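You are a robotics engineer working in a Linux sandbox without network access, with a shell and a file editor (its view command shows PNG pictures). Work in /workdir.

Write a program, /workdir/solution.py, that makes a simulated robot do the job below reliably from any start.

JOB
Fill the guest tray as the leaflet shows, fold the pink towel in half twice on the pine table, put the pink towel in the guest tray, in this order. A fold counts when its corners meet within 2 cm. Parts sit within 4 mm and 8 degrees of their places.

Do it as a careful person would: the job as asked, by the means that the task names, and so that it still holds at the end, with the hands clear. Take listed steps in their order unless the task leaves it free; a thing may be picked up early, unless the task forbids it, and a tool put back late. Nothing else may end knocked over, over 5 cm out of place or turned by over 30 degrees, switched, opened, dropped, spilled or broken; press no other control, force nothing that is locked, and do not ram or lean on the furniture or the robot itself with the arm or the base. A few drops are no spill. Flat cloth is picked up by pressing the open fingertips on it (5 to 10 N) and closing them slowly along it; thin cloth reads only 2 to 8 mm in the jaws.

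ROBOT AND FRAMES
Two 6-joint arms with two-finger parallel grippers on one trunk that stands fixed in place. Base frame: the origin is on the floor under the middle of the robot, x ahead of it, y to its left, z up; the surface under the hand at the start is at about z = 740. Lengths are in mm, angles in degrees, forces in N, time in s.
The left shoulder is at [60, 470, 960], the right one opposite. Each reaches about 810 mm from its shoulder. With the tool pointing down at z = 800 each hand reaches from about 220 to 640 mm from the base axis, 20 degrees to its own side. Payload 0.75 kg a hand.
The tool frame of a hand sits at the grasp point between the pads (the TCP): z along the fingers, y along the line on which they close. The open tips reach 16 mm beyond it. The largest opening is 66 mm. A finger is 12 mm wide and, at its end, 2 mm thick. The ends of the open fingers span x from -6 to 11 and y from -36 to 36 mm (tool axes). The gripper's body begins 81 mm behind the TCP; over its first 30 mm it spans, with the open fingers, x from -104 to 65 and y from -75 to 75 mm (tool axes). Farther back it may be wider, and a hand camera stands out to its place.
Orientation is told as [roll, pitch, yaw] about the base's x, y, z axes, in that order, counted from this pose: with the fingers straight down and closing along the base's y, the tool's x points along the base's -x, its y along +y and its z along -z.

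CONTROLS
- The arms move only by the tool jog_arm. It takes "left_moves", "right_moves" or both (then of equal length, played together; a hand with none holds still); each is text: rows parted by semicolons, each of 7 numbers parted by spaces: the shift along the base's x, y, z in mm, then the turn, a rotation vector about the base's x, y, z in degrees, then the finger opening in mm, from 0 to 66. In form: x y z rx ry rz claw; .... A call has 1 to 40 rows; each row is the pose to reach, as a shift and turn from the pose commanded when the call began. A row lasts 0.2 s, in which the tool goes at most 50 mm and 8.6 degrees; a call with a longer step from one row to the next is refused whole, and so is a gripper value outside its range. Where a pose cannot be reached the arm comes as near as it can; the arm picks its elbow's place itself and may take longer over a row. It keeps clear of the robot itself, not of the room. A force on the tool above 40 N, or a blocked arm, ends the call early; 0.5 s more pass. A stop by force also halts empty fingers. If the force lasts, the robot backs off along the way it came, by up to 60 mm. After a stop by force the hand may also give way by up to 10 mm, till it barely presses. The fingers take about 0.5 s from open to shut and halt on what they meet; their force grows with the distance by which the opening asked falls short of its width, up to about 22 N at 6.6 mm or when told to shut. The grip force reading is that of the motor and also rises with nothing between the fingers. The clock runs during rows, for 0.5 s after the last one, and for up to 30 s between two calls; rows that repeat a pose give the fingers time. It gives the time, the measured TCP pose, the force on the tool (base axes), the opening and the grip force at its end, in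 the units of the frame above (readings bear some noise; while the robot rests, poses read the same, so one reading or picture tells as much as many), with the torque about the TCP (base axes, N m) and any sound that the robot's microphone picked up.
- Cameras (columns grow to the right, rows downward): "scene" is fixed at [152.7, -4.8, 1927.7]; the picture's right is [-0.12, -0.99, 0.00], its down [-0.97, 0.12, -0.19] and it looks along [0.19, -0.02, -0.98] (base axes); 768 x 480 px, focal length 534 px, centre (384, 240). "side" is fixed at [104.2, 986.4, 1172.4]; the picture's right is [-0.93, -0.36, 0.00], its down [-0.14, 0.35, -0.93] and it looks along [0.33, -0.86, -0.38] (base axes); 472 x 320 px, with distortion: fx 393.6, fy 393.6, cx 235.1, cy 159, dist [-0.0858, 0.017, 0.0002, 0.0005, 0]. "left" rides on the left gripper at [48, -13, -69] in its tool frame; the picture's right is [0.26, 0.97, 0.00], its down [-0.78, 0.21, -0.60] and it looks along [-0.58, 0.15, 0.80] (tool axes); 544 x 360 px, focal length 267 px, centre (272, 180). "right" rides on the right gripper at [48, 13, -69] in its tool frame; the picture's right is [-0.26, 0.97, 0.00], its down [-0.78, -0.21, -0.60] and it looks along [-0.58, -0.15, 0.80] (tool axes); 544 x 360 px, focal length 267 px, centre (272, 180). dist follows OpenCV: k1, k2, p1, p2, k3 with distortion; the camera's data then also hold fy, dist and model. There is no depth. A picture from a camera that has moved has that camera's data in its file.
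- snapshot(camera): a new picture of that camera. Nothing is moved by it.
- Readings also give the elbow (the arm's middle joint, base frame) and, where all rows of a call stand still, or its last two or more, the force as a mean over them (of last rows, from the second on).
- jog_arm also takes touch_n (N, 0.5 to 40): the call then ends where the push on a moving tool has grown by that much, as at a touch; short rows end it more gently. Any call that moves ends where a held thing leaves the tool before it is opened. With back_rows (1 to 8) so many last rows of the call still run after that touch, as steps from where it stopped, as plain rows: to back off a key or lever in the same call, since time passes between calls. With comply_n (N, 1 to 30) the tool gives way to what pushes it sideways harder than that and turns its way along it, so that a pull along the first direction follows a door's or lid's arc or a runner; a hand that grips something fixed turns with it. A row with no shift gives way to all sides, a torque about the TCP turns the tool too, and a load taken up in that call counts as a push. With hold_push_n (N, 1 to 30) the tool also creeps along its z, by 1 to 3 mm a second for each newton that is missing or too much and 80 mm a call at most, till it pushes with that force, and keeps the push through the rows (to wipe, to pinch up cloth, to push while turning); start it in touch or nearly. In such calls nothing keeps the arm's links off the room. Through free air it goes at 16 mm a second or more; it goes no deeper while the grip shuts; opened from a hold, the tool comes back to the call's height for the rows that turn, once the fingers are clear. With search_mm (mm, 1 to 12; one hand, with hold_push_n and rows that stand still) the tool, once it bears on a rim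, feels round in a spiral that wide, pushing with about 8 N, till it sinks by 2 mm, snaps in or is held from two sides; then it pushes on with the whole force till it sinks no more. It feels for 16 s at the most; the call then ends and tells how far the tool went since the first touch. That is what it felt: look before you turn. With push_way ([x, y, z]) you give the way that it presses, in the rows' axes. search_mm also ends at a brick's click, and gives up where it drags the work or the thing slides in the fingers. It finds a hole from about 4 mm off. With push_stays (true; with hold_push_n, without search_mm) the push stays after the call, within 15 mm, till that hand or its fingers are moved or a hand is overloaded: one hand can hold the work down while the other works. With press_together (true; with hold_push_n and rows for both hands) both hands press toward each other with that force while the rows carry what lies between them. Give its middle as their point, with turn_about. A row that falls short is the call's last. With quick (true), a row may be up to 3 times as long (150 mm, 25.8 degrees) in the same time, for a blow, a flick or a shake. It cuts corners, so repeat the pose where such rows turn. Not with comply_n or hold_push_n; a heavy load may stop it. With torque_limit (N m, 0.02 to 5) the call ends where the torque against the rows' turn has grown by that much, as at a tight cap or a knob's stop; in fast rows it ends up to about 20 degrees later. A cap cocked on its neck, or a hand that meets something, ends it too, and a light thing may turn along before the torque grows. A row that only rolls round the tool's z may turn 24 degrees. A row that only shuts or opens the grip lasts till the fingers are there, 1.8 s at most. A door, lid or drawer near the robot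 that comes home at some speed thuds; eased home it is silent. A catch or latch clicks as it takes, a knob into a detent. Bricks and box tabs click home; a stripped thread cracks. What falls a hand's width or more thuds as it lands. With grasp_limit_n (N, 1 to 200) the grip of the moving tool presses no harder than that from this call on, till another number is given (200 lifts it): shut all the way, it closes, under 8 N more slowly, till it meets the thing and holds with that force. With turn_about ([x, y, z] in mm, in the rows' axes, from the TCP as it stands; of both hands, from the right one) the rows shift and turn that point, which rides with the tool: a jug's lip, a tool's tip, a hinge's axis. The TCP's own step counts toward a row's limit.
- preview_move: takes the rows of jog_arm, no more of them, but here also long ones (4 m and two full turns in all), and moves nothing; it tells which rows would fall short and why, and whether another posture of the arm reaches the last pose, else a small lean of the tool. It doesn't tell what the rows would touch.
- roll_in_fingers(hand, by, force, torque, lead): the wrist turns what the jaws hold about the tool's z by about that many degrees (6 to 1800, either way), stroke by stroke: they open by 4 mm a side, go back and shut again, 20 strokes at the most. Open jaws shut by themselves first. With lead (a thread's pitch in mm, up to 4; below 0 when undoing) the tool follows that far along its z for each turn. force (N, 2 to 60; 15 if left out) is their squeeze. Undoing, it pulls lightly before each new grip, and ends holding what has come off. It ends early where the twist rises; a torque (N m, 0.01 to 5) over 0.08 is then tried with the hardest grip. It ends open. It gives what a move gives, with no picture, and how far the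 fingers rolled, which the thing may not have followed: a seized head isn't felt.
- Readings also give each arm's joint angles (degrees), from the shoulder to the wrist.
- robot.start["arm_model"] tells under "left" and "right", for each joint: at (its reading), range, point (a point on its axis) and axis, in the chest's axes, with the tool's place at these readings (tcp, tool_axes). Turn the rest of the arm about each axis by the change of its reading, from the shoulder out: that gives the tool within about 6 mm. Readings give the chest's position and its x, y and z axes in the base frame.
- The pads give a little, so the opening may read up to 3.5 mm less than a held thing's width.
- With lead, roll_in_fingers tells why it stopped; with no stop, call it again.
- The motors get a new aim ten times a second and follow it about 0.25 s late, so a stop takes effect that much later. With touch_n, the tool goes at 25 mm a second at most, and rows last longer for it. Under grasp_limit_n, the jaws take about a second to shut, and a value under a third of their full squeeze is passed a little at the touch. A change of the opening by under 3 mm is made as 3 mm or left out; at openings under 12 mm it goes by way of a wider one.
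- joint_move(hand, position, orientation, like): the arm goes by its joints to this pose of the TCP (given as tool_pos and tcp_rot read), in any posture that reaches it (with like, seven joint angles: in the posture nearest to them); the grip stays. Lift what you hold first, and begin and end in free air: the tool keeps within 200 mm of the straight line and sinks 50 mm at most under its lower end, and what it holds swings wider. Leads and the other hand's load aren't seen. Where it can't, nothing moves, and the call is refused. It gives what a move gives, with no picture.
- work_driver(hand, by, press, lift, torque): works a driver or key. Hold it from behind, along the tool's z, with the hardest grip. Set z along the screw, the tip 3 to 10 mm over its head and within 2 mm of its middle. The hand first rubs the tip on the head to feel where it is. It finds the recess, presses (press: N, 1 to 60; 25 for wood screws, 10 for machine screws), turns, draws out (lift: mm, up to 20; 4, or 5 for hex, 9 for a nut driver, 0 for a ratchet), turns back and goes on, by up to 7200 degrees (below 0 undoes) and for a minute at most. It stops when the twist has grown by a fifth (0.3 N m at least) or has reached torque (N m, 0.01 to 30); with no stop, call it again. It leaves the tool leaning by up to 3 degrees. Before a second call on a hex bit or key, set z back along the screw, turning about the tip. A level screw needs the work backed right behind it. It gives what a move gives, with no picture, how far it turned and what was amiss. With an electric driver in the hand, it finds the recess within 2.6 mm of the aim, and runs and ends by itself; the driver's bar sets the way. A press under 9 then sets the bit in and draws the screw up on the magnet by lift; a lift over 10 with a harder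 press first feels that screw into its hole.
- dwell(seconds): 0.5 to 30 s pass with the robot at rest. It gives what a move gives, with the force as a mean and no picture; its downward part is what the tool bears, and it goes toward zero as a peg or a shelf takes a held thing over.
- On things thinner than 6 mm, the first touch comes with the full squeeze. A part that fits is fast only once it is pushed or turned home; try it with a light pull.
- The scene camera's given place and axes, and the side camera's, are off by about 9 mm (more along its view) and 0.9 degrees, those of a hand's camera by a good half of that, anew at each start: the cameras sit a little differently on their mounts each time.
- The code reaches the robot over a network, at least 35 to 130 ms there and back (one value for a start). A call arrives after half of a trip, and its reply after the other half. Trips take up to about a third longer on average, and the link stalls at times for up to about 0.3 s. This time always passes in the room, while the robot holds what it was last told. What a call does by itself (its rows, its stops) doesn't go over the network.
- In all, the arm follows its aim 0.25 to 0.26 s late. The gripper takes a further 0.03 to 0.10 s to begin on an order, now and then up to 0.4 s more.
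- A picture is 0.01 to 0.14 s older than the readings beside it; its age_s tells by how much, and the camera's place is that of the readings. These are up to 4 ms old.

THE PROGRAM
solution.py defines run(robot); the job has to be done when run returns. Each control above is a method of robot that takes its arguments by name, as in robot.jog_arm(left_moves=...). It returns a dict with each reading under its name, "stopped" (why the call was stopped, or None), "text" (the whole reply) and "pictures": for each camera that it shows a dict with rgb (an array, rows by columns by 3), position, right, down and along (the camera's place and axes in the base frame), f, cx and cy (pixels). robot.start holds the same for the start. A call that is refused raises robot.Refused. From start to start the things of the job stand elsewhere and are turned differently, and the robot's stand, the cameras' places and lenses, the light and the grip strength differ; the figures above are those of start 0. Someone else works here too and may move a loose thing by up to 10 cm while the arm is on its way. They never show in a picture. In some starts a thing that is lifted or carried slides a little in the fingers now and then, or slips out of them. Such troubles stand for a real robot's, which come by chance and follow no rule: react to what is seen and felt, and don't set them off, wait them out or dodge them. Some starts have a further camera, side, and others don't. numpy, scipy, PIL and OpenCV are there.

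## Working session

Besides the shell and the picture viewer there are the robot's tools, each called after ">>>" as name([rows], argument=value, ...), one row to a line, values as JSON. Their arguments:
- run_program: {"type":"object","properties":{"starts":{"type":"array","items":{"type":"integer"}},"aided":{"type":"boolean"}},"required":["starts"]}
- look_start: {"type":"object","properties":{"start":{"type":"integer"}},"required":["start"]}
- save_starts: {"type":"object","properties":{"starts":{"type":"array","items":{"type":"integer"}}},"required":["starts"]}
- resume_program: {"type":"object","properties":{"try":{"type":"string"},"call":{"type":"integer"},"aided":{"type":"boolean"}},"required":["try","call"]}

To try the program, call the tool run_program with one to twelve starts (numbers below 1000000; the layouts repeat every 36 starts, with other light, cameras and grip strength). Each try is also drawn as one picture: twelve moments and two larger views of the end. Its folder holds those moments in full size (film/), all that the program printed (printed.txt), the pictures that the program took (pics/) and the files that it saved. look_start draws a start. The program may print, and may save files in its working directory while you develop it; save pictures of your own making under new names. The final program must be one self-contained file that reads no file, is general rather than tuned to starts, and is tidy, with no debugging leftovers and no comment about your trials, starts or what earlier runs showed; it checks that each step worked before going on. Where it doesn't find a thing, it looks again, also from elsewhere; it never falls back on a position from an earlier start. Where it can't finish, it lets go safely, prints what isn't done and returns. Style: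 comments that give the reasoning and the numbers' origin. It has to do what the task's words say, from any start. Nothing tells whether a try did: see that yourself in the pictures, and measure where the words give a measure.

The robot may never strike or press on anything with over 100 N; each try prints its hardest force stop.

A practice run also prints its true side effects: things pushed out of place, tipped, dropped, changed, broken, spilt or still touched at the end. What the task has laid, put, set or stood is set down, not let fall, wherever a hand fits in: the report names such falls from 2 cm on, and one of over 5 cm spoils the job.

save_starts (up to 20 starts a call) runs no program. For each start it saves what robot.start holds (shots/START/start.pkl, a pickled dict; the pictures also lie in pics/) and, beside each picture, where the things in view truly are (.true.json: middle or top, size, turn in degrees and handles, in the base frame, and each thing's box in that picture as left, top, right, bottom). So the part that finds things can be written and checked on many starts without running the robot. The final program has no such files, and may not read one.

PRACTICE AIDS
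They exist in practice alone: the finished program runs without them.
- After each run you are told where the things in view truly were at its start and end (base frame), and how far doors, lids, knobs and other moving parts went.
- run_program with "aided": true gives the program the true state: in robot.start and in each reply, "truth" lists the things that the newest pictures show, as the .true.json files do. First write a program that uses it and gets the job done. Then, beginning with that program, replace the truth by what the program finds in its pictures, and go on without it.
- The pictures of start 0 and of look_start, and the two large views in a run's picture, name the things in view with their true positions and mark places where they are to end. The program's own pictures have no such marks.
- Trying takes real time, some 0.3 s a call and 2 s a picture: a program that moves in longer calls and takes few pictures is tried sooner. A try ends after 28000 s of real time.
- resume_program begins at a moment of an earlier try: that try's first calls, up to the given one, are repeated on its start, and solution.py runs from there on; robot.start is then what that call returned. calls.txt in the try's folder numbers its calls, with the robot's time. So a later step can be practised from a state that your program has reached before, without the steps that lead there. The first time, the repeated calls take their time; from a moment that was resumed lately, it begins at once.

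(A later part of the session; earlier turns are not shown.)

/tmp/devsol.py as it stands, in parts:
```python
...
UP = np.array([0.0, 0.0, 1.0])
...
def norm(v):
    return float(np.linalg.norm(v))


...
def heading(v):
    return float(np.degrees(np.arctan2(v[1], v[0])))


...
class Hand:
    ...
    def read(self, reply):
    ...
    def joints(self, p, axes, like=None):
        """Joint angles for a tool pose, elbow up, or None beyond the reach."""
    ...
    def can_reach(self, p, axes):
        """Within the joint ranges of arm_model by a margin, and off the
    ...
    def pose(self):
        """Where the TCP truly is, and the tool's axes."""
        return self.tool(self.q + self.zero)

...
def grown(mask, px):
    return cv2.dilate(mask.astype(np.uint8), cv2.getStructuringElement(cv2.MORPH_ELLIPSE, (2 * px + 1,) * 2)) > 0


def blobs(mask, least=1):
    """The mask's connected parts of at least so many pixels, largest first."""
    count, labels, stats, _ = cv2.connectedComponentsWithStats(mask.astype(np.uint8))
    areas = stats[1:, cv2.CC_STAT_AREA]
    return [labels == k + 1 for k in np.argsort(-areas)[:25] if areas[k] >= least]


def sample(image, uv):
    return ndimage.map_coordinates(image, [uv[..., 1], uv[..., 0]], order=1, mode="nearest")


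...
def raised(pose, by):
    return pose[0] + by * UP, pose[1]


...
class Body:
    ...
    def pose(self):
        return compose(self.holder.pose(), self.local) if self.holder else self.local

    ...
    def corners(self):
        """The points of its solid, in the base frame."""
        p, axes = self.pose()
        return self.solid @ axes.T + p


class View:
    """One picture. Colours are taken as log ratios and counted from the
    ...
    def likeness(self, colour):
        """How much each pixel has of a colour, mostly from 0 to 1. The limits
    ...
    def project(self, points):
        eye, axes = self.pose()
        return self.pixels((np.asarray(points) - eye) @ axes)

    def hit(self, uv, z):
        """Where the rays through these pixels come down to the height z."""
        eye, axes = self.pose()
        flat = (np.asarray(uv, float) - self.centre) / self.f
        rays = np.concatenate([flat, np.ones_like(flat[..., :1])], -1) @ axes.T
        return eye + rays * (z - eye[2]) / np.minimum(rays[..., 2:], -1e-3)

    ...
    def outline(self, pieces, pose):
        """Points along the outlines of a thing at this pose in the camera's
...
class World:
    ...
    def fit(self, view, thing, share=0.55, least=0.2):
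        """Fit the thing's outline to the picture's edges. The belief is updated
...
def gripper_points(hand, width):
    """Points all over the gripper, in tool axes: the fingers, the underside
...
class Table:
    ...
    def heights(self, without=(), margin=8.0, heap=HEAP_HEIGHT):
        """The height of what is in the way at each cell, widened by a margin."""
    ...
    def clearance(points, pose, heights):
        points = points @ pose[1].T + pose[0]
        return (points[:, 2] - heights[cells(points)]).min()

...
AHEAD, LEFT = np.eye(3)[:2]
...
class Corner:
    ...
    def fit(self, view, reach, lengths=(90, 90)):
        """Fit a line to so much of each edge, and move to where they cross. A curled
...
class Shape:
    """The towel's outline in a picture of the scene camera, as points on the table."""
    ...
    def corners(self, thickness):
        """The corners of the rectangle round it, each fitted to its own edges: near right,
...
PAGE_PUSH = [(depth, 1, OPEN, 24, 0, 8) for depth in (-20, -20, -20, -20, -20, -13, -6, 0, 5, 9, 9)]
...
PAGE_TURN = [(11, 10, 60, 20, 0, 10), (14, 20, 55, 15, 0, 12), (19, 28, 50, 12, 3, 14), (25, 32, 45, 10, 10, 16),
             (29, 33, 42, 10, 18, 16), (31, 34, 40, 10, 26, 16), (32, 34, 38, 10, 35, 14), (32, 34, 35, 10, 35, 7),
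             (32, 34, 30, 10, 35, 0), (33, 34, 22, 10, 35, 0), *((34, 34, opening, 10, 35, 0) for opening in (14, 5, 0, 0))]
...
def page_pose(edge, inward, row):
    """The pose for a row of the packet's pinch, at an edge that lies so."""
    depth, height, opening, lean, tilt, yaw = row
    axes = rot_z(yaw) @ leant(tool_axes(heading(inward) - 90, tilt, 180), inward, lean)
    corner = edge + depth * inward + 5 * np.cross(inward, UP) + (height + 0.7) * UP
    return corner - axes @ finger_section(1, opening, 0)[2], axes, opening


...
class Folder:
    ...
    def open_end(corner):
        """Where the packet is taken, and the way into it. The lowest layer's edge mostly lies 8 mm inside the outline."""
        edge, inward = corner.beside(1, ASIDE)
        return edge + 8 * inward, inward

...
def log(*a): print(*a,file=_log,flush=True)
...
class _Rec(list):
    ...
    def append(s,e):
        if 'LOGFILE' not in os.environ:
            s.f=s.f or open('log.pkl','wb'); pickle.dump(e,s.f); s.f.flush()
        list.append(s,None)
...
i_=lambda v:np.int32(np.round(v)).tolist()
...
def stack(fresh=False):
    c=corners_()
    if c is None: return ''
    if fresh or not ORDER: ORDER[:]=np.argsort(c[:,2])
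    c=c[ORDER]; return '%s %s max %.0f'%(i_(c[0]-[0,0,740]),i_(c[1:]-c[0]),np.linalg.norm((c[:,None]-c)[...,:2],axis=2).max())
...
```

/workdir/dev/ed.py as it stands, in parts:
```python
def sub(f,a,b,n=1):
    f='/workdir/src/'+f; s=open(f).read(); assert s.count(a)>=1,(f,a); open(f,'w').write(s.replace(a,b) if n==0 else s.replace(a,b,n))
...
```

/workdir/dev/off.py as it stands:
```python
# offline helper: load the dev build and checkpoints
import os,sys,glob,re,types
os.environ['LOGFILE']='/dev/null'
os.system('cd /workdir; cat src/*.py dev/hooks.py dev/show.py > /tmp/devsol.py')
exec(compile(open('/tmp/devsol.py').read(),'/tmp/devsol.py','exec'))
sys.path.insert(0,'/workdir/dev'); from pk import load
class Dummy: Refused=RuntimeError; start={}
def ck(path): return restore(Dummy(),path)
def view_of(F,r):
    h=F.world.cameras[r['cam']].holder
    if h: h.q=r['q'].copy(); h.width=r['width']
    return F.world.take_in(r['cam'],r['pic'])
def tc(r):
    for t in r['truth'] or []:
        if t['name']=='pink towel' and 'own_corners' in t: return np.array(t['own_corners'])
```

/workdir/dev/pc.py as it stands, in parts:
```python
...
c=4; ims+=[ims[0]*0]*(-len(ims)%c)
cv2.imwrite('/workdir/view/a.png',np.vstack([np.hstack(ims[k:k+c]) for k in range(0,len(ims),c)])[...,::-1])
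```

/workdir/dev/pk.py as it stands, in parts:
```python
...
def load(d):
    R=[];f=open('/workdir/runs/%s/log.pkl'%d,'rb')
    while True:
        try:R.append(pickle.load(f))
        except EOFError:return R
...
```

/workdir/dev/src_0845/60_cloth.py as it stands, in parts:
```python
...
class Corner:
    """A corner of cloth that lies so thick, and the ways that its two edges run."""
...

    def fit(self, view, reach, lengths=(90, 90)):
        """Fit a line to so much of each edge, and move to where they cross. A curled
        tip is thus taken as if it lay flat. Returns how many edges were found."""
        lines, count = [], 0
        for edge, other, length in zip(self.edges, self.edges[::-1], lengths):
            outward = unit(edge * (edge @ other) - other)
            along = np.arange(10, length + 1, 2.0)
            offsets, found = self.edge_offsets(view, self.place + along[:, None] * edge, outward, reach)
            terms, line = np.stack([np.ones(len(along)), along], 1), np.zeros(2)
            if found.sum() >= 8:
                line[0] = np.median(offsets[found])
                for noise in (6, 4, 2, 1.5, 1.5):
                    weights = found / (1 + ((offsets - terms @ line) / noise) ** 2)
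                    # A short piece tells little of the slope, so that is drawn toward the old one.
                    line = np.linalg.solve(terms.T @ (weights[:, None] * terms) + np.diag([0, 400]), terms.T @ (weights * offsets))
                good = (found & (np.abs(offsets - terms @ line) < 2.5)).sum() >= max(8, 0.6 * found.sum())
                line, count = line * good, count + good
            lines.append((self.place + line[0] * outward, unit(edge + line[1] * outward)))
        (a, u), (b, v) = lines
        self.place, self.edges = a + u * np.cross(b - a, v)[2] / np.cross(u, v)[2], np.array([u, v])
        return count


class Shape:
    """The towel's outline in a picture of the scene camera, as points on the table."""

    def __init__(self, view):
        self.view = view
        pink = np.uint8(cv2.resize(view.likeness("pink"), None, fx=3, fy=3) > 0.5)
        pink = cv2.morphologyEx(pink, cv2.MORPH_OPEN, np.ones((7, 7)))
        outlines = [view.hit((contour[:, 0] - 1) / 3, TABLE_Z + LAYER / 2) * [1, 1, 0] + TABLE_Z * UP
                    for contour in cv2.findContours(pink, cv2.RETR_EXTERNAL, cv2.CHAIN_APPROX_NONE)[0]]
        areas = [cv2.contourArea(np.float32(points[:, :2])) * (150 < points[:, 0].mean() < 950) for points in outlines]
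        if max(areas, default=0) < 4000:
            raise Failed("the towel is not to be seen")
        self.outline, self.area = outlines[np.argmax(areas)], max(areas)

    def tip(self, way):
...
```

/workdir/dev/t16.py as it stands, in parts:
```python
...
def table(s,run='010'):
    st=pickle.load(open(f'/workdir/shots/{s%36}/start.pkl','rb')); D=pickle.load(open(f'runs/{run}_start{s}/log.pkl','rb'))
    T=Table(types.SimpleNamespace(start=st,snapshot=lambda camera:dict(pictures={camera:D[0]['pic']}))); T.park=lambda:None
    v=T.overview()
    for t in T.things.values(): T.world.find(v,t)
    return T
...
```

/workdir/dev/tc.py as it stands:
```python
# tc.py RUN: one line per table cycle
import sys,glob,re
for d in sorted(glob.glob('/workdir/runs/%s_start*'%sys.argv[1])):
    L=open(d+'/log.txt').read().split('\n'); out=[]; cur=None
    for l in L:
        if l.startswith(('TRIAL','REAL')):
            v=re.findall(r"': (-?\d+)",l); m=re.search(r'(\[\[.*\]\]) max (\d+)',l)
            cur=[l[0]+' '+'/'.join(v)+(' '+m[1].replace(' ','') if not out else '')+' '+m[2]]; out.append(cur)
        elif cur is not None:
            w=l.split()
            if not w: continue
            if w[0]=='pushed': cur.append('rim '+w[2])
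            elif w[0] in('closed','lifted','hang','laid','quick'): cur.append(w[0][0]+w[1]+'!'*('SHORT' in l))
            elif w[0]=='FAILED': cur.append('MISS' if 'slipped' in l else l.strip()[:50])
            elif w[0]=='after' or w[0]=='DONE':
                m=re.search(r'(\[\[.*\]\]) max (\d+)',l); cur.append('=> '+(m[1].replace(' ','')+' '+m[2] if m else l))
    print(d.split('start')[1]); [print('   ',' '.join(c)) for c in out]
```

```bash
cd /workdir; cat > dev/t35.py <<'E'
exec(open('/workdir/dev/off.py').read())
for d in sorted(glob.glob('runs/078_start*/ck_fold2*')):
    L=open(os.path.dirname(d)+'/log.txt').read().split('\n'); REC_=None; n=0
    for k,l in enumerate(L):
        if 'folded towel lies out' in l and n<2:
            n+=1; REC_=REC_ or load(d.split('/')[1]); F=ck(d); R=F.rig.right
            looks=[(int(m.split()[1]),m.split()[2]) for m in L[:k] if m.startswith('LOOK')][-3:]
            c=Shape(view_of(F,REC_[looks[0][0]])).corners(24)[0]; v=view_of(F,REC_[looks[1][0]]); c.fit(v,20); c.fit(v,8)
            edge,inward=F.open_end(c); H=F.table.heights(heap=0); out=[]
            for row in (PAGE_PUSH[0],PAGE_TURN[1]):
                p=page_pose(edge,inward,row); q=R.joints(*p[:2])
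                out.append('%d%d %3.0f %s'%(R.can_reach(*p[:2]),R.can_reach(*raised(p,40)),F.table.clearance(gripper_points(R,p[2]),raised(p,1),H),q is not None and np.int32(q-R.zero)))
            print(d[9:17],np.int32(edge),'%.0f'%heading(inward),out)
E
python3 dev/t35.py
```

```text
start100 [372 -18 740] 110 ['00   2 [  47   48   73   29   53 -176]', '11  21 [  53   52   61   16   62 -165]']
start100 [372 -18 740] 110 ['00   2 [  47   48   73   29   53 -177]', '11  21 [  53   52   61   16   62 -165]']
start103 [373  19 740] 110 ['00   2 [  50   54   62   26   55 -172]', '11  21 [  56   60   45   14   67 -161]']
start103 [373  18 740] 110 ['00   2 [  50   54   62   26   55 -171]', '11  21 [  56   60   46   14   67 -161]']
start106 [380   1 740] 105 ['01   2 [  48   50   71   27   51 -170]', '11  21 [  53   55   55   14   63 -158]']
start106 [380   1 740] 105 ['01   2 [  48   50   71   27   51 -170]', '11  21 [  53   55   55   14   63 -158]']
start121 [390 -21 740] 97 ['00   2 [  47   46   77   26   48 -171]', '11  21 [  52   51   61   12   61 -158]']
start121 [390 -21 740] 97 ['00   2 [  47   46   77   26   48 -171]', '11  21 [  52   51   61   12   61 -158]']
start127 [367 -40 740] 101 ['00   2 [  47   43   84   31   45 -175]', '11  21 [  52   46   71   16   55 -161]']
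start127 [366 -40 740] 101 ['00   2 [  47   43   84   31   45 -175]', '11  21 [  52   46   71   16   55 -161]']
start130 [370  -1 740] 104 ['01   2 [  48   48   74   30   47 -169]', '11  21 [  54   53   59   17   59 -157]']
start130 [369   0 740] 104 ['01   2 [  49   48   74   30   48 -169]', '11  21 [  54   53   59   17   59 -157]']
start133 [379  -8 740] 100 ['01   2 [  49   47   75   29   45 -169]', '11  21 [  54   53   59   15   58 -157]']
start133 [379  -8 740] 100 ['01   2 [  49   47   75   29   45 -169]', '11  21 [  54   53   59   15   58 -156]']
```

```bash
cd /workdir; for s in 100 103 106 115 118 121 124 127 130 133; do echo == $s; grep -h "hover\|^FILM\|inspect\|STEP folds [12]\|pushed\|half" runs/078_start$s/log.txt | awk '/half/{b=""} {b=b"\n"$0} /pushed/{print b; exit}' | grep -v STEP | cut -c1-105 | sed 's/ L \[.*//' ; done | head -150
```

```text
== 100

half [np.True_, np.True_] [(array([328.3,  -8.4, 740. ]), 4, 'err [[-3, -4, -5]]'), (array([327.7, 430.6,
  hover right 2 [-0.8  3.1  0. ] err [[-2, -1, -6]]
  hover left 1 [-0.3  0.   0. ] err [[1, -3, -3]]
FILM 109 t797 ([[329, -3, 746], [360, -5, 758], [359, 417, 761], [327, 431, 743]], 0.52)
  inspect left 2 [1.5 0.5 0. ] err [[-1, -3, -6], [-1, -3, -12]]
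  inspect left 2 [1.9 4.3 0. ] err [[1, 21, -16], [3, 0, -3]]
FILM 113 t821 ([[332, -4, 746], [332, -4, 752], [326, 400, 775], [336, 423, 743]], 0.51)
  inspect right 2 [-2.6  2.9  0. ] err [[-3, -11, -3], [-2, -11, -9], [-6, -1, -15], [-4, -12, -26]]
  pushed rim 2 dz 0.9
== 103

half [np.True_, np.True_] [(array([332.1,  -8. , 740. ]), 3, 'err [[-3, -4, -8]]'), (array([330.1, 428.8,
  hover right 2 [-2.2  1.   0. ] err [[-5, -2, -8]]
  hover left 2 [-0.6  0.7  0. ] err [[-4, 0, -3]]
FILM 102 t782 ([[362, -9, 760], [333, -4, 748], [331, 429, 743], [362, 415, 760]], 0.52)
  inspect left 2 [-0.8  0.8  0. ] err [[-8, -5, -11], [-3, -7, -7]]
  inspect left 2 [-0.1  3.8  0. ] err [[-3, 0, -3], [2, 17, -9]]
FILM 106 t806 ([[342, -7, 751], [336, -5, 747], [336, 423, 746], [329, 412, 752]], 0.51)
  inspect right 2 [-5.4  3.   0. ] err [[-12, -10, -8], [-9, -13, -3], [-7, -16, -21], [-1, -3, -15]]
  pushed rim 4 dz 1.5
== 106

half [np.True_, np.True_] [(array([329.8,  -8.4, 740. ]), 4, 'err [[0, 4, -3]]'), (array([340.1, 429.5, 7
  hover right 2 [-2.3  1.9  0. ] err [[-2, 7, -3]]
  hover left 1 [-1.5  0.1  0. ] err [[1, 3, -3]]
FILM 99 t688 ([[376, 406, 765], [341, 422, 743], [326, -11, 743], [355, -15, 760]], 0.53)
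  inspect left 2 [-0.2  3.4  0. ] err [[2, 4, -3], [-1, 5, -9]]
  inspect left 2 [0.2 1.2 0. ] err [[-12, 28, -18], [2, 6, -3]]
FILM 103 t711 ([[345, 384, 750], [343, 419, 745], [328, -13, 743], [331, -14, 749]], 0.51)
  inspect right 2 [1.5 4.3 0. ] err [[-16, 7, -23], [4, 7, -30], [5, 5, -3], [4, 5, -9]]
  pushed rim -14 dz 2.6
== 115

half [np.True_, np.True_] [(array([321.2,  -4.5, 740. ]), 4, 'err [[-6, 3, -8]]'), (array([324.1, 432. , 
  hover right 2 [-3.1 -0.2  0. ] err [[-8, 4, -8]]
  hover left 1 [-1.4  0.   0. ] err [[-13, 3, -3]]
FILM 94 t582 ([[333, 427, 743], [361, 407, 758], [352, -15, 757], [324, -8, 748]], 0.52)
  inspect left 2 [3.2 1.2 0. ] err [[-7, 4, -9], [-1, 0, -5]]
  inspect left 2 [-0.6  1.8  0. ] err [[-9, 4, -3], [-17, 24, -9]]
FILM 98 t606 ([[336, 424, 746], [338, 405, 750], [331, -13, 749], [325, -9, 745]], 0.51)
  inspect right 2 [1.5 0.6 0. ] err [[-9, -13, -25], [-1, -7, -20], [-17, 3, -8], [-13, -1, -4]]
  pushed rim -7 dz 1.9
== 118

half [np.True_, np.True_] [(array([322.3,  -8.1, 740. ]), 5, 'err [[3, 0, -8]]'), (array([323.6, 428.5, 7
  hover right 2 [-1.6  0.4  0. ] err [[2, 2, -8]]
  hover left 2 [-1.2 -0.2  0. ] err [[2, 0, -3]]
FILM 100 t637 ([[321, 427, 743], [351, 407, 760], [343, -13, 755], [318, -8, 748]], 0.52)
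  inspect left 2 [-0.3  1.3  0. ] err [[3, -1, -8], [6, -6, -4]]
  inspect left 2 [-0.8  3.2  0. ] err [[3, 1, -3], [5, 25, -10]]
FILM 104 t662 ([[318, 411, 768], [313, 401, 764], [322, -11, 748], [318, -6, 744]], 0.5)
  inspect right 2 [-5.5  2.5  0. ] err [[1, -1, -24], [5, 3, -14], [-5, 0, -8], [-3, -4, -3]]
  pushed rim 2 dz 2.0
== 121
== 124

half [np.True_, np.True_] [(array([306.5,  -4.6, 740. ]), 4, 'err [[-2, -5, -3]]'), (array([315.6, 434.7,
  hover right 2 [-0.7  1.6  0. ] err [[-2, -1, -3]]
  hover left 1 [-2.3  0.1  0. ] err [[-7, -1, -6]]
FILM 108 t876 ([[352, 424, 789], [318, 433, 746], [307, 0, 743], [338, 6, 761]], 0.51)
  inspect left 2 [4.3 2.9 0. ] err [[4, -3, -3], [4, -3, -9]]
  inspect left 2 [8.1 4.  0. ] err [[2, 11, -20], [-2, 2, -6]]
FILM 112 t900 ([[308, 402, 784], [323, 428, 747], [308, -1, 743], [308, -1, 749]], 0.5)
  inspect right 2 [2.9 5.1 0. ] err [[3, 0, -13], [-5, -13, -28], [-5, -12, -3], [-4, -10, -8]]
  pushed rim 2 dz 2.0
== 127

half [np.True_, np.True_] [(array([326.6,  -9.1, 740. ]), 2, 'err [[2, -3, -4]]'), (array([331.3, 425.5, 
  hover right 2 [-2.4 -1.2  0. ] err [[0, -1, -5]]
  hover left 2 [-3.2 -0.9  0. ] err [[-2, -3, -7]]
FILM 94 t537 ([[330, 426, 748], [357, 410, 758], [351, -11, 759], [322, -6, 745]], 0.52)
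  inspect left 2 [-0.6  1.3  0. ] err [[-1, -5, -7], [2, -10, -3]]
  inspect left 2 [1.3 4.6 0. ] err [[0, 0, -4], [5, 17, -10]]
FILM 98 t561 ([[333, 411, 774], [326, 406, 771], [331, -11, 747], [328, -6, 743]], 0.5)
  inspect right 2 [-5.3  4.1  0. ] err [[-1, -14, -23], [-2, -2, -17], [-12, -14, -8], [-11, -19, -3]]
  pushed rim 8 dz 0.7
== 130

half [np.True_, np.True_] [(array([327.,  -9., 740.]), 4, 'err [[-3, -2, -3]]'), (array([323.6, 430.5, 74
  hover right 2 [-2.3  0.6  0. ] err [[-5, 1, -3]]
  hover left 2 [-2.2  0.7  0. ] err [[-3, 1, -5]]
FILM 94 t539 ([[323, 428, 746], [352, 416, 760], [356, -10, 758], [329, -7, 743]], 0.52)
  inspect left 2 [1.6 1.  0. ] err [[1, -3, -9], [0, -7, -3]]
  inspect left 2 [1.8 2.4 0. ] err [[1, 1, -4], [6, 17, -10]]
FILM 98 t563 ([[330, 421, 744], [315, 408, 759], [333, -12, 749], [334, -8, 743]], 0.5)
  inspect right 2 [-2.1  4.4  0. ] err [[-13, -24, -23], [2, -2, -12], [-3, -18, -8], [-8, -22, -3]]
  pushed rim 11 dz 1.4
== 133

half [np.True_, np.True_] [(array([328.4, -10.5, 740. ]), 4, 'err [[-1, -5, -4]]'), (array([327.9, 428.7,
  hover right 2 [-1.5  1.1  0. ] err [[-2, -3, -4]]
  hover left 2 [-3.7 -1.2  0. ] err [[1, -5, -6]]
FILM 99 t608 ([[324, 431, 746], [358, 408, 773], [354, -10, 757], [322, -2, 744]], 0.53)
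  inspect left 2 [0.8 2.3 0. ] err [[-3, -3, -9], [1, -10, -3]]
  inspect left 2 [2.3 0.8 0. ] err [[5, -3, -5], [8, 16, -12]]
FILM 103 t634 ([[322, 419, 764], [312, 406, 765], [327, -8, 750], [323, -2, 743]], 0.51)
  inspect right 2 [3.  5.1 0. ] err [[-3, -14, -26], [5, -5, -17], [-1, -6, -9], [-2, -12, -3]]
  pushed rim 2 dz 2.9
```

```bash
cd /workdir; python3 dev/tc.py 078 | cut -c1-190 | head -40; cat > dev/t36.py <<'E'
# collect corner views: (kind, start, Folder-calibrated view data, outline corner, truth)
exec(open('/workdir/dev/off.py').read())
import copy
D=[]
for d in sorted(glob.glob('runs/078_start*')):
    if not glob.glob(d+'/ck_fold2*'): continue
    L=open(d+'/log.txt').read().split('\n'); R=load(d.split('/')[1])
    look=lambda k,n=1,back=False:[int(m.split()[1]) for m in (L[:k][::-1] if back else L[k:]) if m.startswith('LOOK')][n-1]
    for k,l in enumerate(L):
        if l.startswith('CHECKPOINT fold1_'):
            for n,kind,ci in ((1,'R',0),(2,'L',3)):
                F=ck(d+'/ck_%s.pkl'%l.split()[1]); c=Shape(view_of(F,R[look(k,1,True)])).corners(12)[ci]; v=view_of(F,R[look(k,n)]); c.fit(v,20); c.fit(v,8)
                D.append((kind,d[-3:],v,c,tc(R[look(k,n)])))
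        if l.startswith('TRIAL') and not any('lies out' in m for m in L[k-4:k]):
            F=ck(glob.glob(d+'/ck_fold2*')[0]); c=Shape(view_of(F,R[look(k,1,True)])).corners(24)[0]; v=view_of(F,R[look(k)]); c.fit(v,20); c.fit(v,8)
            D.append(('P',d[-3:],v,c,tc(R[look(k)])))
out=[dict(kind=k,start=s,rgb=v.rgb,f=v.f,centre=v.centre,pose=v.pose(),wood=v.camera.wood,place=c.place,edges=c.edges,truth=t) for k,s,v,c,t in D]
pickle.dump(out,open('/workdir/dev/corners078.pkl','wb')); print(len(out))
E
python3 dev/t36.py
```

```text
100
    T 32/30/12/48/36 [[-1,0,6],[3,-10,12],[1,1,23]] 11 rim 2 c8.9 l8.9 h8.9 q8.9 l8.9 => [[3,-4,5],[10,-11,12],[-1,-2,21]] 15
    T 32/12/7/62/29 15 rim 1 c10.7 l10.7 h10.0 q9.6 l9.6 => [[-2,23,6],[10,7,10],[-8,24,19]] 25
    T 32/30/7/48/29 25 FAILED the folded towel lies out of the right hand => [[-2,23,6],[10,7,10],[-8,24,19]] 25
    T 44/12/7/48/29 25 FAILED the folded towel lies out of the right hand => [[-2,23,6],[10,7,10],[-8,24,19]] 25
    T 44/30/7/48/29 25 FAILED the folded towel lies out of the right hand => [[-2,23,6],[10,7,10],[-8,24,19]] 25
    T 32/12/7/48/29 25 FAILED the folded towel lies out of the right hand => [[-2,23,6],[10,7,10],[-8,24,19]] 25
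    T 44/30/7/48/29 25 FAILED the folded towel lies out of the right hand => [[-2,23,6],[10,7,10],[-8,24,19]] 25
    T 44/12/7/62/36 25 FAILED the folded towel lies out of the right hand => [[-2,23,6],[10,7,10],[-8,24,19]] 25
    R  25 FAILED the folded towel lies out of the right hand FAILED the folded towel lies out of the right hand FAILED the folded towel lies out of the right hand => [[-2,23,6],[10,7,10],[-8
103
    T 32/30/12/48/29 [[3,-3,5],[-8,-10,12],[-2,3,18]] 14 rim 4 c8.7 l8.6 h8.4 q8.4 l8.4 => [[7,-7,3],[3,-17,7],[-3,-3,18]] 17
    T 44/30/12/48/36 17 FAILED the folded towel lies out of the right hand => [[7,-7,3],[3,-17,7],[-3,-3,18]] 17
    T 44/30/12/62/36 17 FAILED the folded towel lies out of the right hand => [[7,-7,3],[3,-17,7],[-3,-3,18]] 17
    T 44/30/12/62/29 17 FAILED the folded towel lies out of the right hand => [[7,-7,3],[3,-17,7],[-3,-3,18]] 17
    T 32/30/12/48/29 17 FAILED the folded towel lies out of the right hand => [[7,-7,3],[3,-17,7],[-3,-3,18]] 17
    T 32/30/12/62/29 17 FAILED the folded towel lies out of the right hand => [[7,-7,3],[3,-17,7],[-3,-3,18]] 17
    T 44/30/12/48/36 17 FAILED the folded towel lies out of the right hand => [[7,-7,3],[3,-17,7],[-3,-3,18]] 17
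    T 32/12/7/48/36 17 FAILED the folded towel lies out of the right hand => [[7,-7,3],[3,-17,7],[-3,-3,18]] 17
    R  17 FAILED the folded towel lies out of the right hand FAILED the folded towel lies out of the right hand FAILED the folded towel lies out of the right hand => [[7,-7,3],[3,-17,7],[-3,
106
    T 44/30/7/62/36 [[1,0,6],[21,-2,20],[1,-2,27]] 21 rim -14 c8.5 l8.4 h8.2 q8.2 l8.0 => [[1,-2,6],[25,-13,15],[-5,-8,15]] 30
    T 32/30/7/62/36 30 rim -8 c8.6 l8.6 h8.6 q8.5 l8.5 => [[2,0,6],[24,-8,15],[-5,-5,17]] 29
    T 32/30/7/62/29 29 rim -14 c11.2 l11.0 h10.4 q10.3 l10.2 => [[7,-1,9],[21,1,26],[-7,1,20]] 28
    T 44/12/12/48/36 28 FAILED the folded towel lies out of the right hand => [[7,-1,9],[21,1,26],[-7,1,20]] 28
    T 44/30/7/62/36 28 FAILED the folded towel lies out of the right hand => [[7,-1,9],[21,1,26],[-7,1,20]] 28
    T 44/30/7/62/29 28 FAILED the folded towel lies out of the right hand => [[7,-1,9],[21,1,26],[-7,1,20]] 28
    T 44/30/12/62/36 28 FAILED the folded towel lies out of the right hand => [[7,-1,9],[21,1,26],[-7,1,20]] 28
    T 32/30/7/62/29 28 FAILED the folded towel lies out of the right hand => [[7,-1,9],[21,1,26],[-7,1,20]] 28
    R  28 FAILED the folded towel lies out of the right hand FAILED the folded towel lies out of the right hand FAILED the folded towel lies out of the right hand => [[7,-1,9],[-7,1,20],[21,
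109
112
115
    T 32/12/12/48/29 [[4,-4,4],[-12,6,16],[-4,12,21]] 19 rim -7 c10.9 l10.6 h10.2 q10.2 l10.2 => [[10,-5,9],[-9,2,16],[-18,25,15]] 41
    R  41
118
    T 44/12/12/48/29 [[2,-4,5],[-8,-7,11],[-4,-3,21]] 11 rim 2 c8.8 l8.8 h8.5 q8.5 l8.5 => [[4,-7,3],[-3,-12,9],[-7,-10,18]] 12
    T 32/12/12/48/36 12 rim 18 c9.2 l9.2 h9.0 q9.0 l9.0 => [[6,-9,3],[3,-6,10],[-11,9,16]] 25
    T 44/30/7/62/29 25 rim -1 c13.2 l13.0 h12.8 q12.8 l12.8 => [[7,-15,4],[6,-10,11],[-9,11,12]] 31
    R  31
45
```

```bash
cd /workdir; cat > dev/t37.py <<'E'
exec(open('/workdir/dev/off.py').read())
D=pickle.load(open('/workdir/dev/corners078.pkl','rb'))
class V(View):
    def __init__(s,d):
        cam=types.SimpleNamespace(holder=types.SimpleNamespace(q=0),wood=d['wood'])
        View.__init__(s,dict(f=d['f'],cx=d['centre'][0]+.5,cy=d['centre'][1]+.5,rgb=d['rgb']),cam); s.p=d['pose']
    def pose(s): return s.p
def rect(d,marks=()):
    v=V(d); z=(26 if d['kind']=='P' else 12); sy=-1 if d['kind']=='L' else 1
    a=np.arange(-20,70,.4); P=d['place']+z*UP+a[:,None,None]*AHEAD+a[None,:,None]*LEFT*sy
    uv=v.project(P); im=np.stack([sample(np.float32(v.rgb[...,k]),uv) for k in range(3)],-1); im=np.uint8(np.clip((im-im[120:200,120:200].mean())*1.6+150,0,255)).copy()
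    px=lambda p:tuple(np.int32(((v.hit(v.project(p),740+z)-d['place'])[[1,0]]*[sy,1]+20)/.4).tolist())
    t=d['truth']; t=t[np.linalg.norm((t-d['place'])[:,:2],axis=1)<70]; t=t[np.argsort(t[:,2])]
    for k,p in enumerate(t): cv2.circle(im,px(p+3*UP),2,[(0,0,255),(0,200,0),(255,255,0),(0,0,0)][k if len(t)==4 else 3*k],-1)
    for p in marks: cv2.drawMarker(im,px(p),(255,0,0),cv2.MARKER_CROSS,9)
    e=(v.p[0]-d['place']); return cv2.putText(im,'%s%s %d %d %d'%(d['kind'],d['start'],*e),(2,12),0,.45,(0,0,255),1)
def sheet(ims,c=8):
    ims=ims+[ims[0]*0]*(-len(ims)%c)
    cv2.imwrite('/workdir/view/a.png',np.vstack([np.hstack(ims[k:k+c]) for k in range(0,len(ims),c)])[...,::-1])
if len(sys.argv)>1: sheet([rect(d) for d in sorted(D,key=lambda d:d['kind'])])
E
python3 dev/t37.py 1
```

```text
(no output)
```

View /workdir/view/a.png

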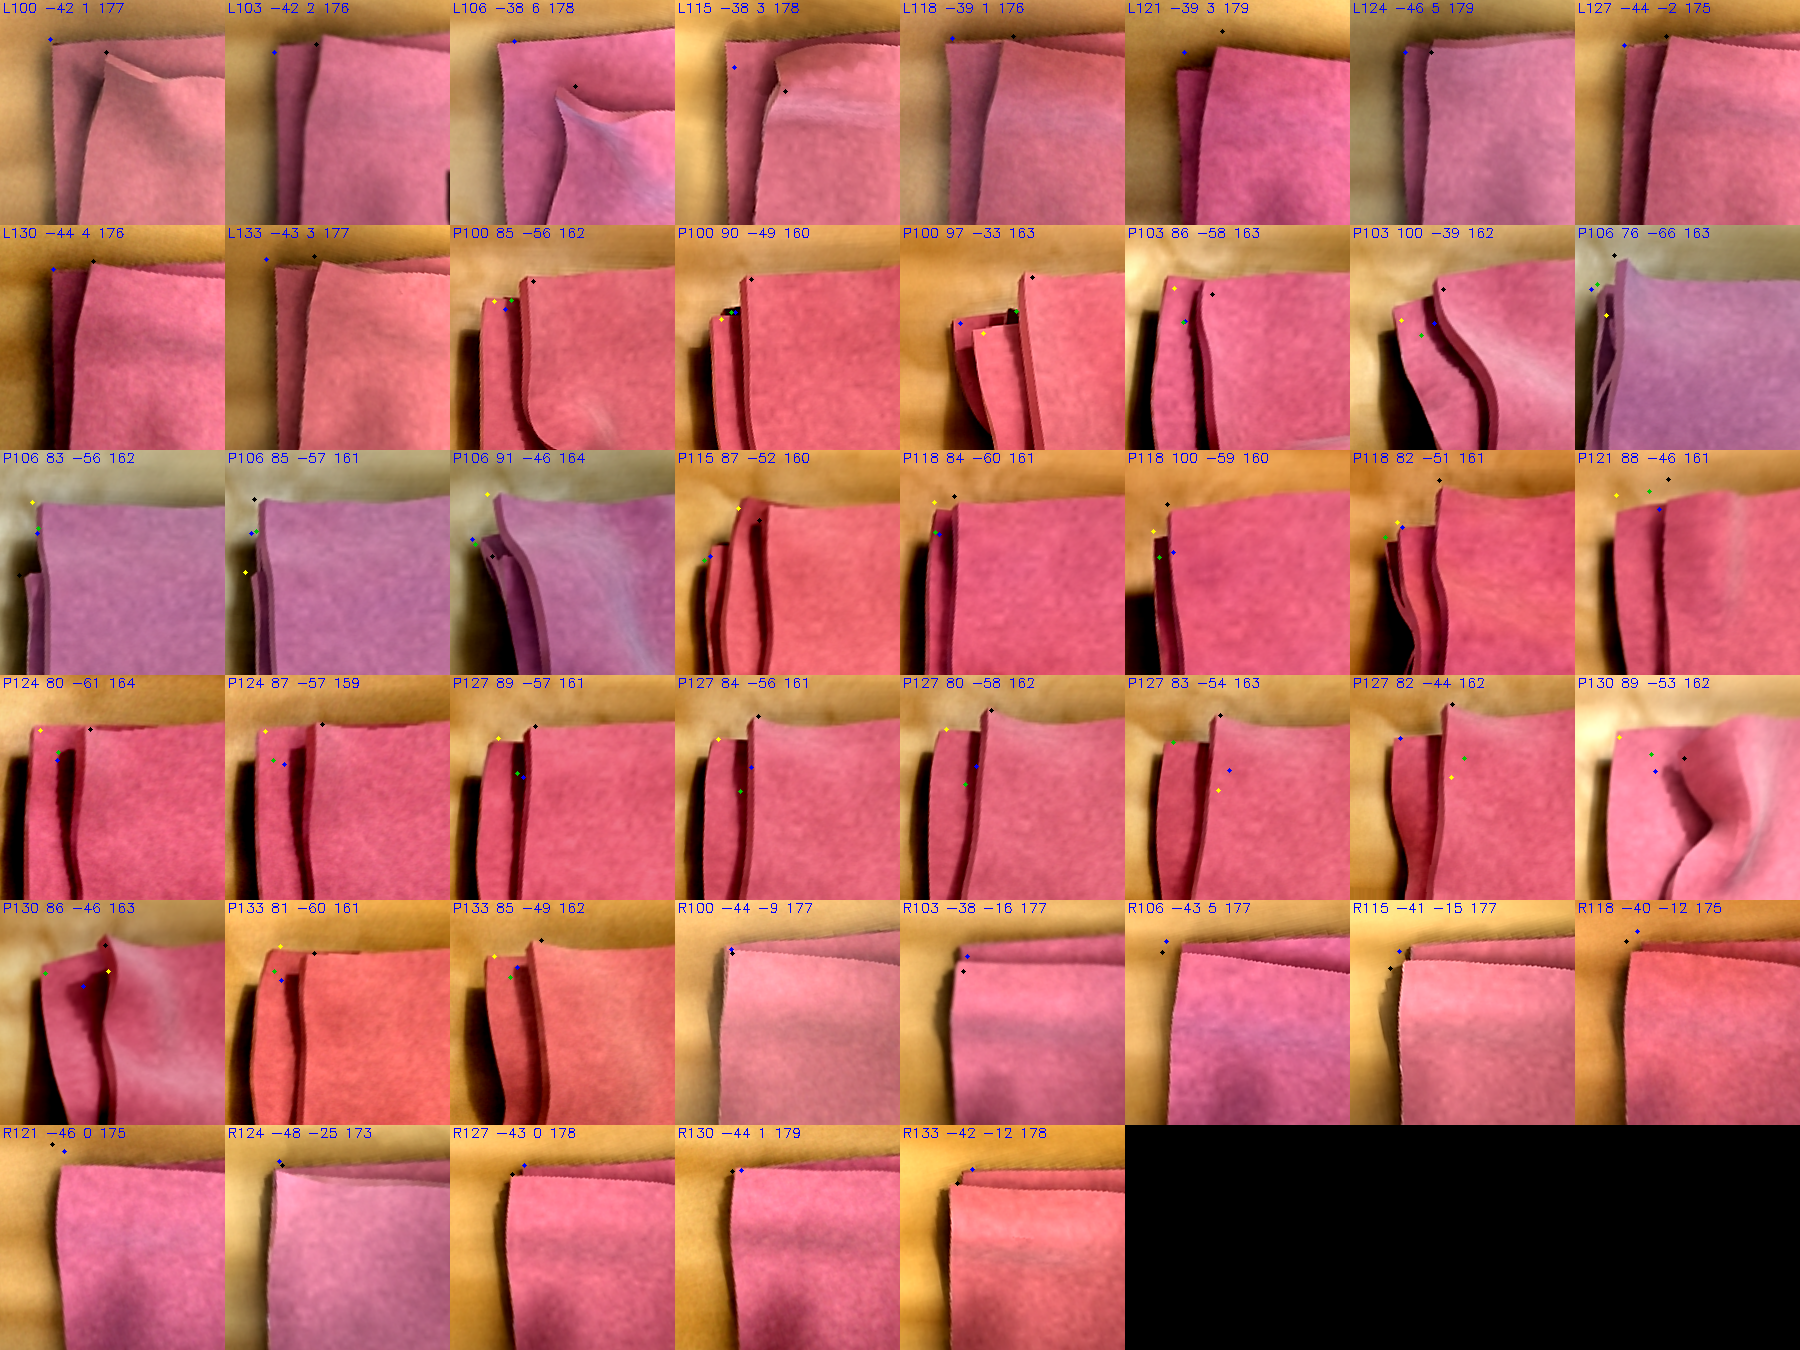

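```bash
cd /workdir; python3 dev/tc.py 078 | grep -v "lies out" | sed -n 14,50p | cut -c1-170
```

```text
    R  41
118
    T 44/12/12/48/29 [[2,-4,5],[-8,-7,11],[-4,-3,21]] 11 rim 2 c8.8 l8.8 h8.5 q8.5 l8.5 => [[4,-7,3],[-3,-12,9],[-7,-10,18]] 12
    T 32/12/12/48/36 12 rim 18 c9.2 l9.2 h9.0 q9.0 l9.0 => [[6,-9,3],[3,-6,10],[-11,9,16]] 25
    T 44/30/7/62/29 25 rim -1 c13.2 l13.0 h12.8 q12.8 l12.8 => [[7,-15,4],[6,-10,11],[-9,11,12]] 31
    R  31
121
124
    T 32/30/7/62/29 [[-1,-2,5],[-8,-12,10],[0,1,25]] 15 rim 2 c8.5 l8.5 h8.2 q8.1 l7.9 => [[1,-7,5],[-9,-13,10],[-2,3,25]] 17
    T 32/30/12/62/29 17 rim 2 c8.7 l8.5 h8.2 q8.1 l8.1 => [[4,-25,0],[-4,-37,0],[-3,-19,19]] 37
    R  37 rim -6 c7.0 l7.0 MISS rim -5 c8.2 l8.1 MISS rim -7 c7.9 l7.6 MISS => [[-3,39,0],[10,12,0],[1,12,16]] 39
127
    T 32/12/7/62/29 [[1,-5,5],[-9,-17,14],[-10,-5,20]] 19 rim 8 c7.3 l7.3 MISS => [[13,-7,4],[-10,-17,5],[-14,-4,14]] 27
    T 32/30/7/62/29 27 rim 10 c9.1 l8.8 MISS => [[10,-7,4],[-13,-17,7],[-17,-1,14]] 28
    T 44/30/7/48/29 28 rim 10 c8.8 l8.4 MISS => [[11,-7,4],[-11,-27,3],[-18,-10,11]] 30
    T 32/12/7/62/36 30 rim -6 c8.0 l8.0 MISS => [[11,-8,5],[-9,-29,0],[-18,-10,10]] 30
130
    T 32/12/12/48/29 [[-5,-4,5],[-10,-20,9],[5,2,20]] 27 rim 11 c9.6 l9.2 h8.8 q8.4 l8.4 => [[-4,9,5],[-5,-18,2],[-1,-4,28]] 27
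133
    T 32/12/12/62/36 [[-1,-6,6],[-7,-7,14],[1,2,23]] 12 rim 2 c8.4 l8.4 MISS => [[7,-5,4],[1,-14,10],[2,0,22]] 14
```

```bash
cd /workdir; python3 - <<'E'
exec(open('/workdir/dev/ed.py').read())
sub('60_cloth.py','''    def fit(self, view, reach, lengths=(90, 90)):
        """Fit a line to so much of each edge, and move to where they cross. A curled
        tip is thus taken as if it lay flat. Returns how many edges were found."""''','''    def fit(self, view, reach, lengths=(90, 90)):
        """Fit a line to so much of each edge, and move to where they cross. A curled
        tip is thus taken as if it lay flat. Returns how many edges were found."""''')
E
cat > dev/t38.py <<'E'
exec(open('/workdir/dev/t37.py').read().replace('if len(sys.argv)>1','if 0'))
def top_corner(self,view,thr=0.007):
    line=np.arange(-15,50,0.5)
    grid=self.place+self.thickness*UP+line[:,None,None]*self.edges[0]+line[:,None]*self.edges[1]
    uv=view.project(grid)
    shade=sample(np.log(view.planes[1]),uv)
    # steps of shade that are sharper than any shadow
    slope=lambda s:np.hypot(*(ndimage.gaussian_filter(shade,s,order=o) for o in((1,0),(0,1))))
    cost=np.maximum(slope(1.5)-slope(5)-0.001,0)+0.02*(sample(view.likeness('pink'),uv)<0.5)
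    return line,grid,cost
ims=[]
for d in sorted(D,key=lambda d:d['kind']):
    c=Corner(d['place'],np.array([AHEAD,LEFT*(-1 if d['kind']=='L' else 1)]),26 if d['kind']=='P' else 12)
    line,grid,cost=top_corner(c,V(d))
    ims.append(cv2.cvtColor(cv2.resize(np.uint8(np.clip(cost*255/0.012,0,255)),(225,225)),cv2.COLOR_GRAY2RGB))
sheet(ims)
E
python3 dev/t38.py
```

```text
(no output)
```

View /workdir/view/a.png

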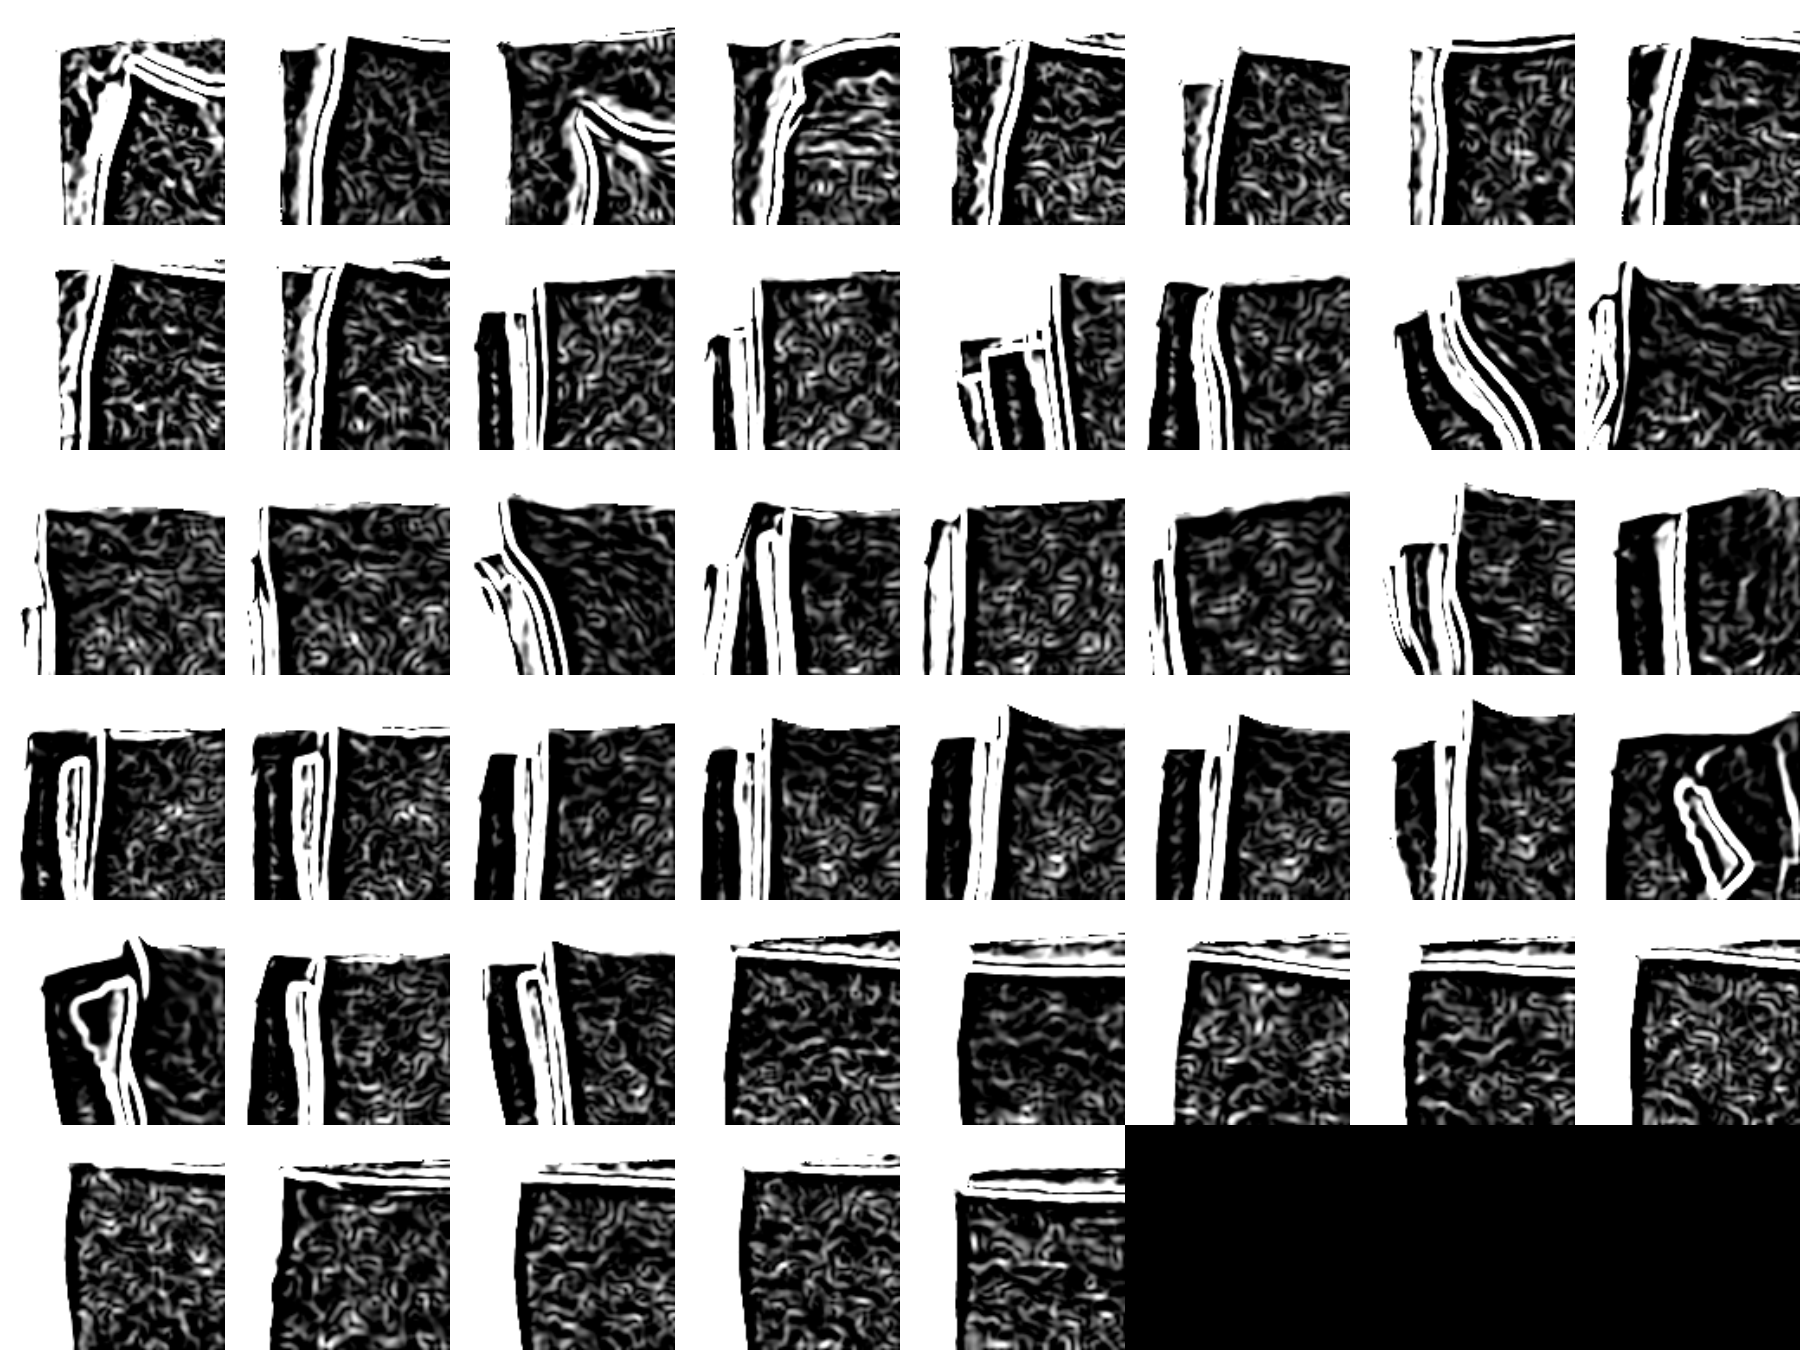

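```bash
cd /workdir; python3 - <<'E'
exec(open('/workdir/dev/ed.py').read())
sub('60_cloth.py','''        return count


class Shape:''','''        return count

    def layers(self, view):
        """The corners that show from right above a stack: the top layer's first, then those of the outline."""
        line = np.arange(-15, 55, 0.5)
        grid = self.place + line[:, None, None] * self.edges[0] + line[:, None] * self.edges[1]
        uv = view.project(grid + self.thickness * UP)
        shade, pink = sample(np.log(view.planes[1]), uv), sample(view.likeness("pink"), uv) > 0.5
        # The top layer ends at a step of shade, which is sharper than a shadow and twice as steep as the pile's grain.
        fine, coarse = (ndimage.gaussian_gradient_magnitude(shade, blur) for blur in (1.5, 5))
        smooth = ndimage.binary_fill_holes(blobs(~grown(~pink | (fine - coarse > 0.011), 3))[0])
        cloth = grown(blobs(~grown(~pink, 3))[0], 3)
        return np.array([grid[mask][(grid[mask] @ (share * self.edges[0] + (1 - share) * self.edges[1])).argmin()]
                         for mask, share in ((grown(smooth, 6), 0.5), (cloth, 0.3), (cloth, 0.5), (cloth, 0.7))])


class Shape:''')
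E
cat > dev/t38.py <<'E'
exec(open('/workdir/dev/t37.py').read().replace('if len(sys.argv)>1','if 0'))
ims=[]
for d in sorted(D,key=lambda d:d['kind']):
    c=Corner(d['place'],np.array([AHEAD,LEFT*(-1 if d['kind']=='L' else 1)]),26 if d['kind']=='P' else 12)
    P=c.layers(V(d)); ims.append(rect(d,P+c.thickness*UP))
    t=d['truth']; t=t[np.linalg.norm((t-d['place'])[:,:2],axis=1)<70]; t=t[np.argsort(t[:,2])]
    if d['kind']!='P': print(d['kind'],d['start'],i_((P[0]-c.place)[:2]),i_((t[1]-t[0])[:2]))
sheet(ims)
E
python3 dev/t38.py
```

```text
L 100 [6, -22] [2, -21]
L 103 [-6, -20] [-5, -17]
L 106 [-4, 1] [14, -22]
L 115 [2, -22] [8, -20]
L 118 [-4, -22] [-2, -24]
L 121 [-2, -18] [-10, -15]
L 124 [-1, -14] [-4, -9]
L 127 [-6, -18] [-5, -17]
L 130 [-4, -18] [-5, -16]
L 133 [-5, -20] [-3, -19]
R 100 [0, 2] [0, 0]
R 103 [5, 4] [5, -2]
R 106 [2, 4] [3, -1]
R 115 [4, 2] [6, -4]
R 118 [1, 4] [3, -5]
R 121 [-5, 5] [-4, -5]
R 124 [0, 2] [0, 0]
R 127 [0, 6] [3, -5]
R 130 [-3, 5] [-1, -4]
R 133 [4, 1] [4, -7]
```

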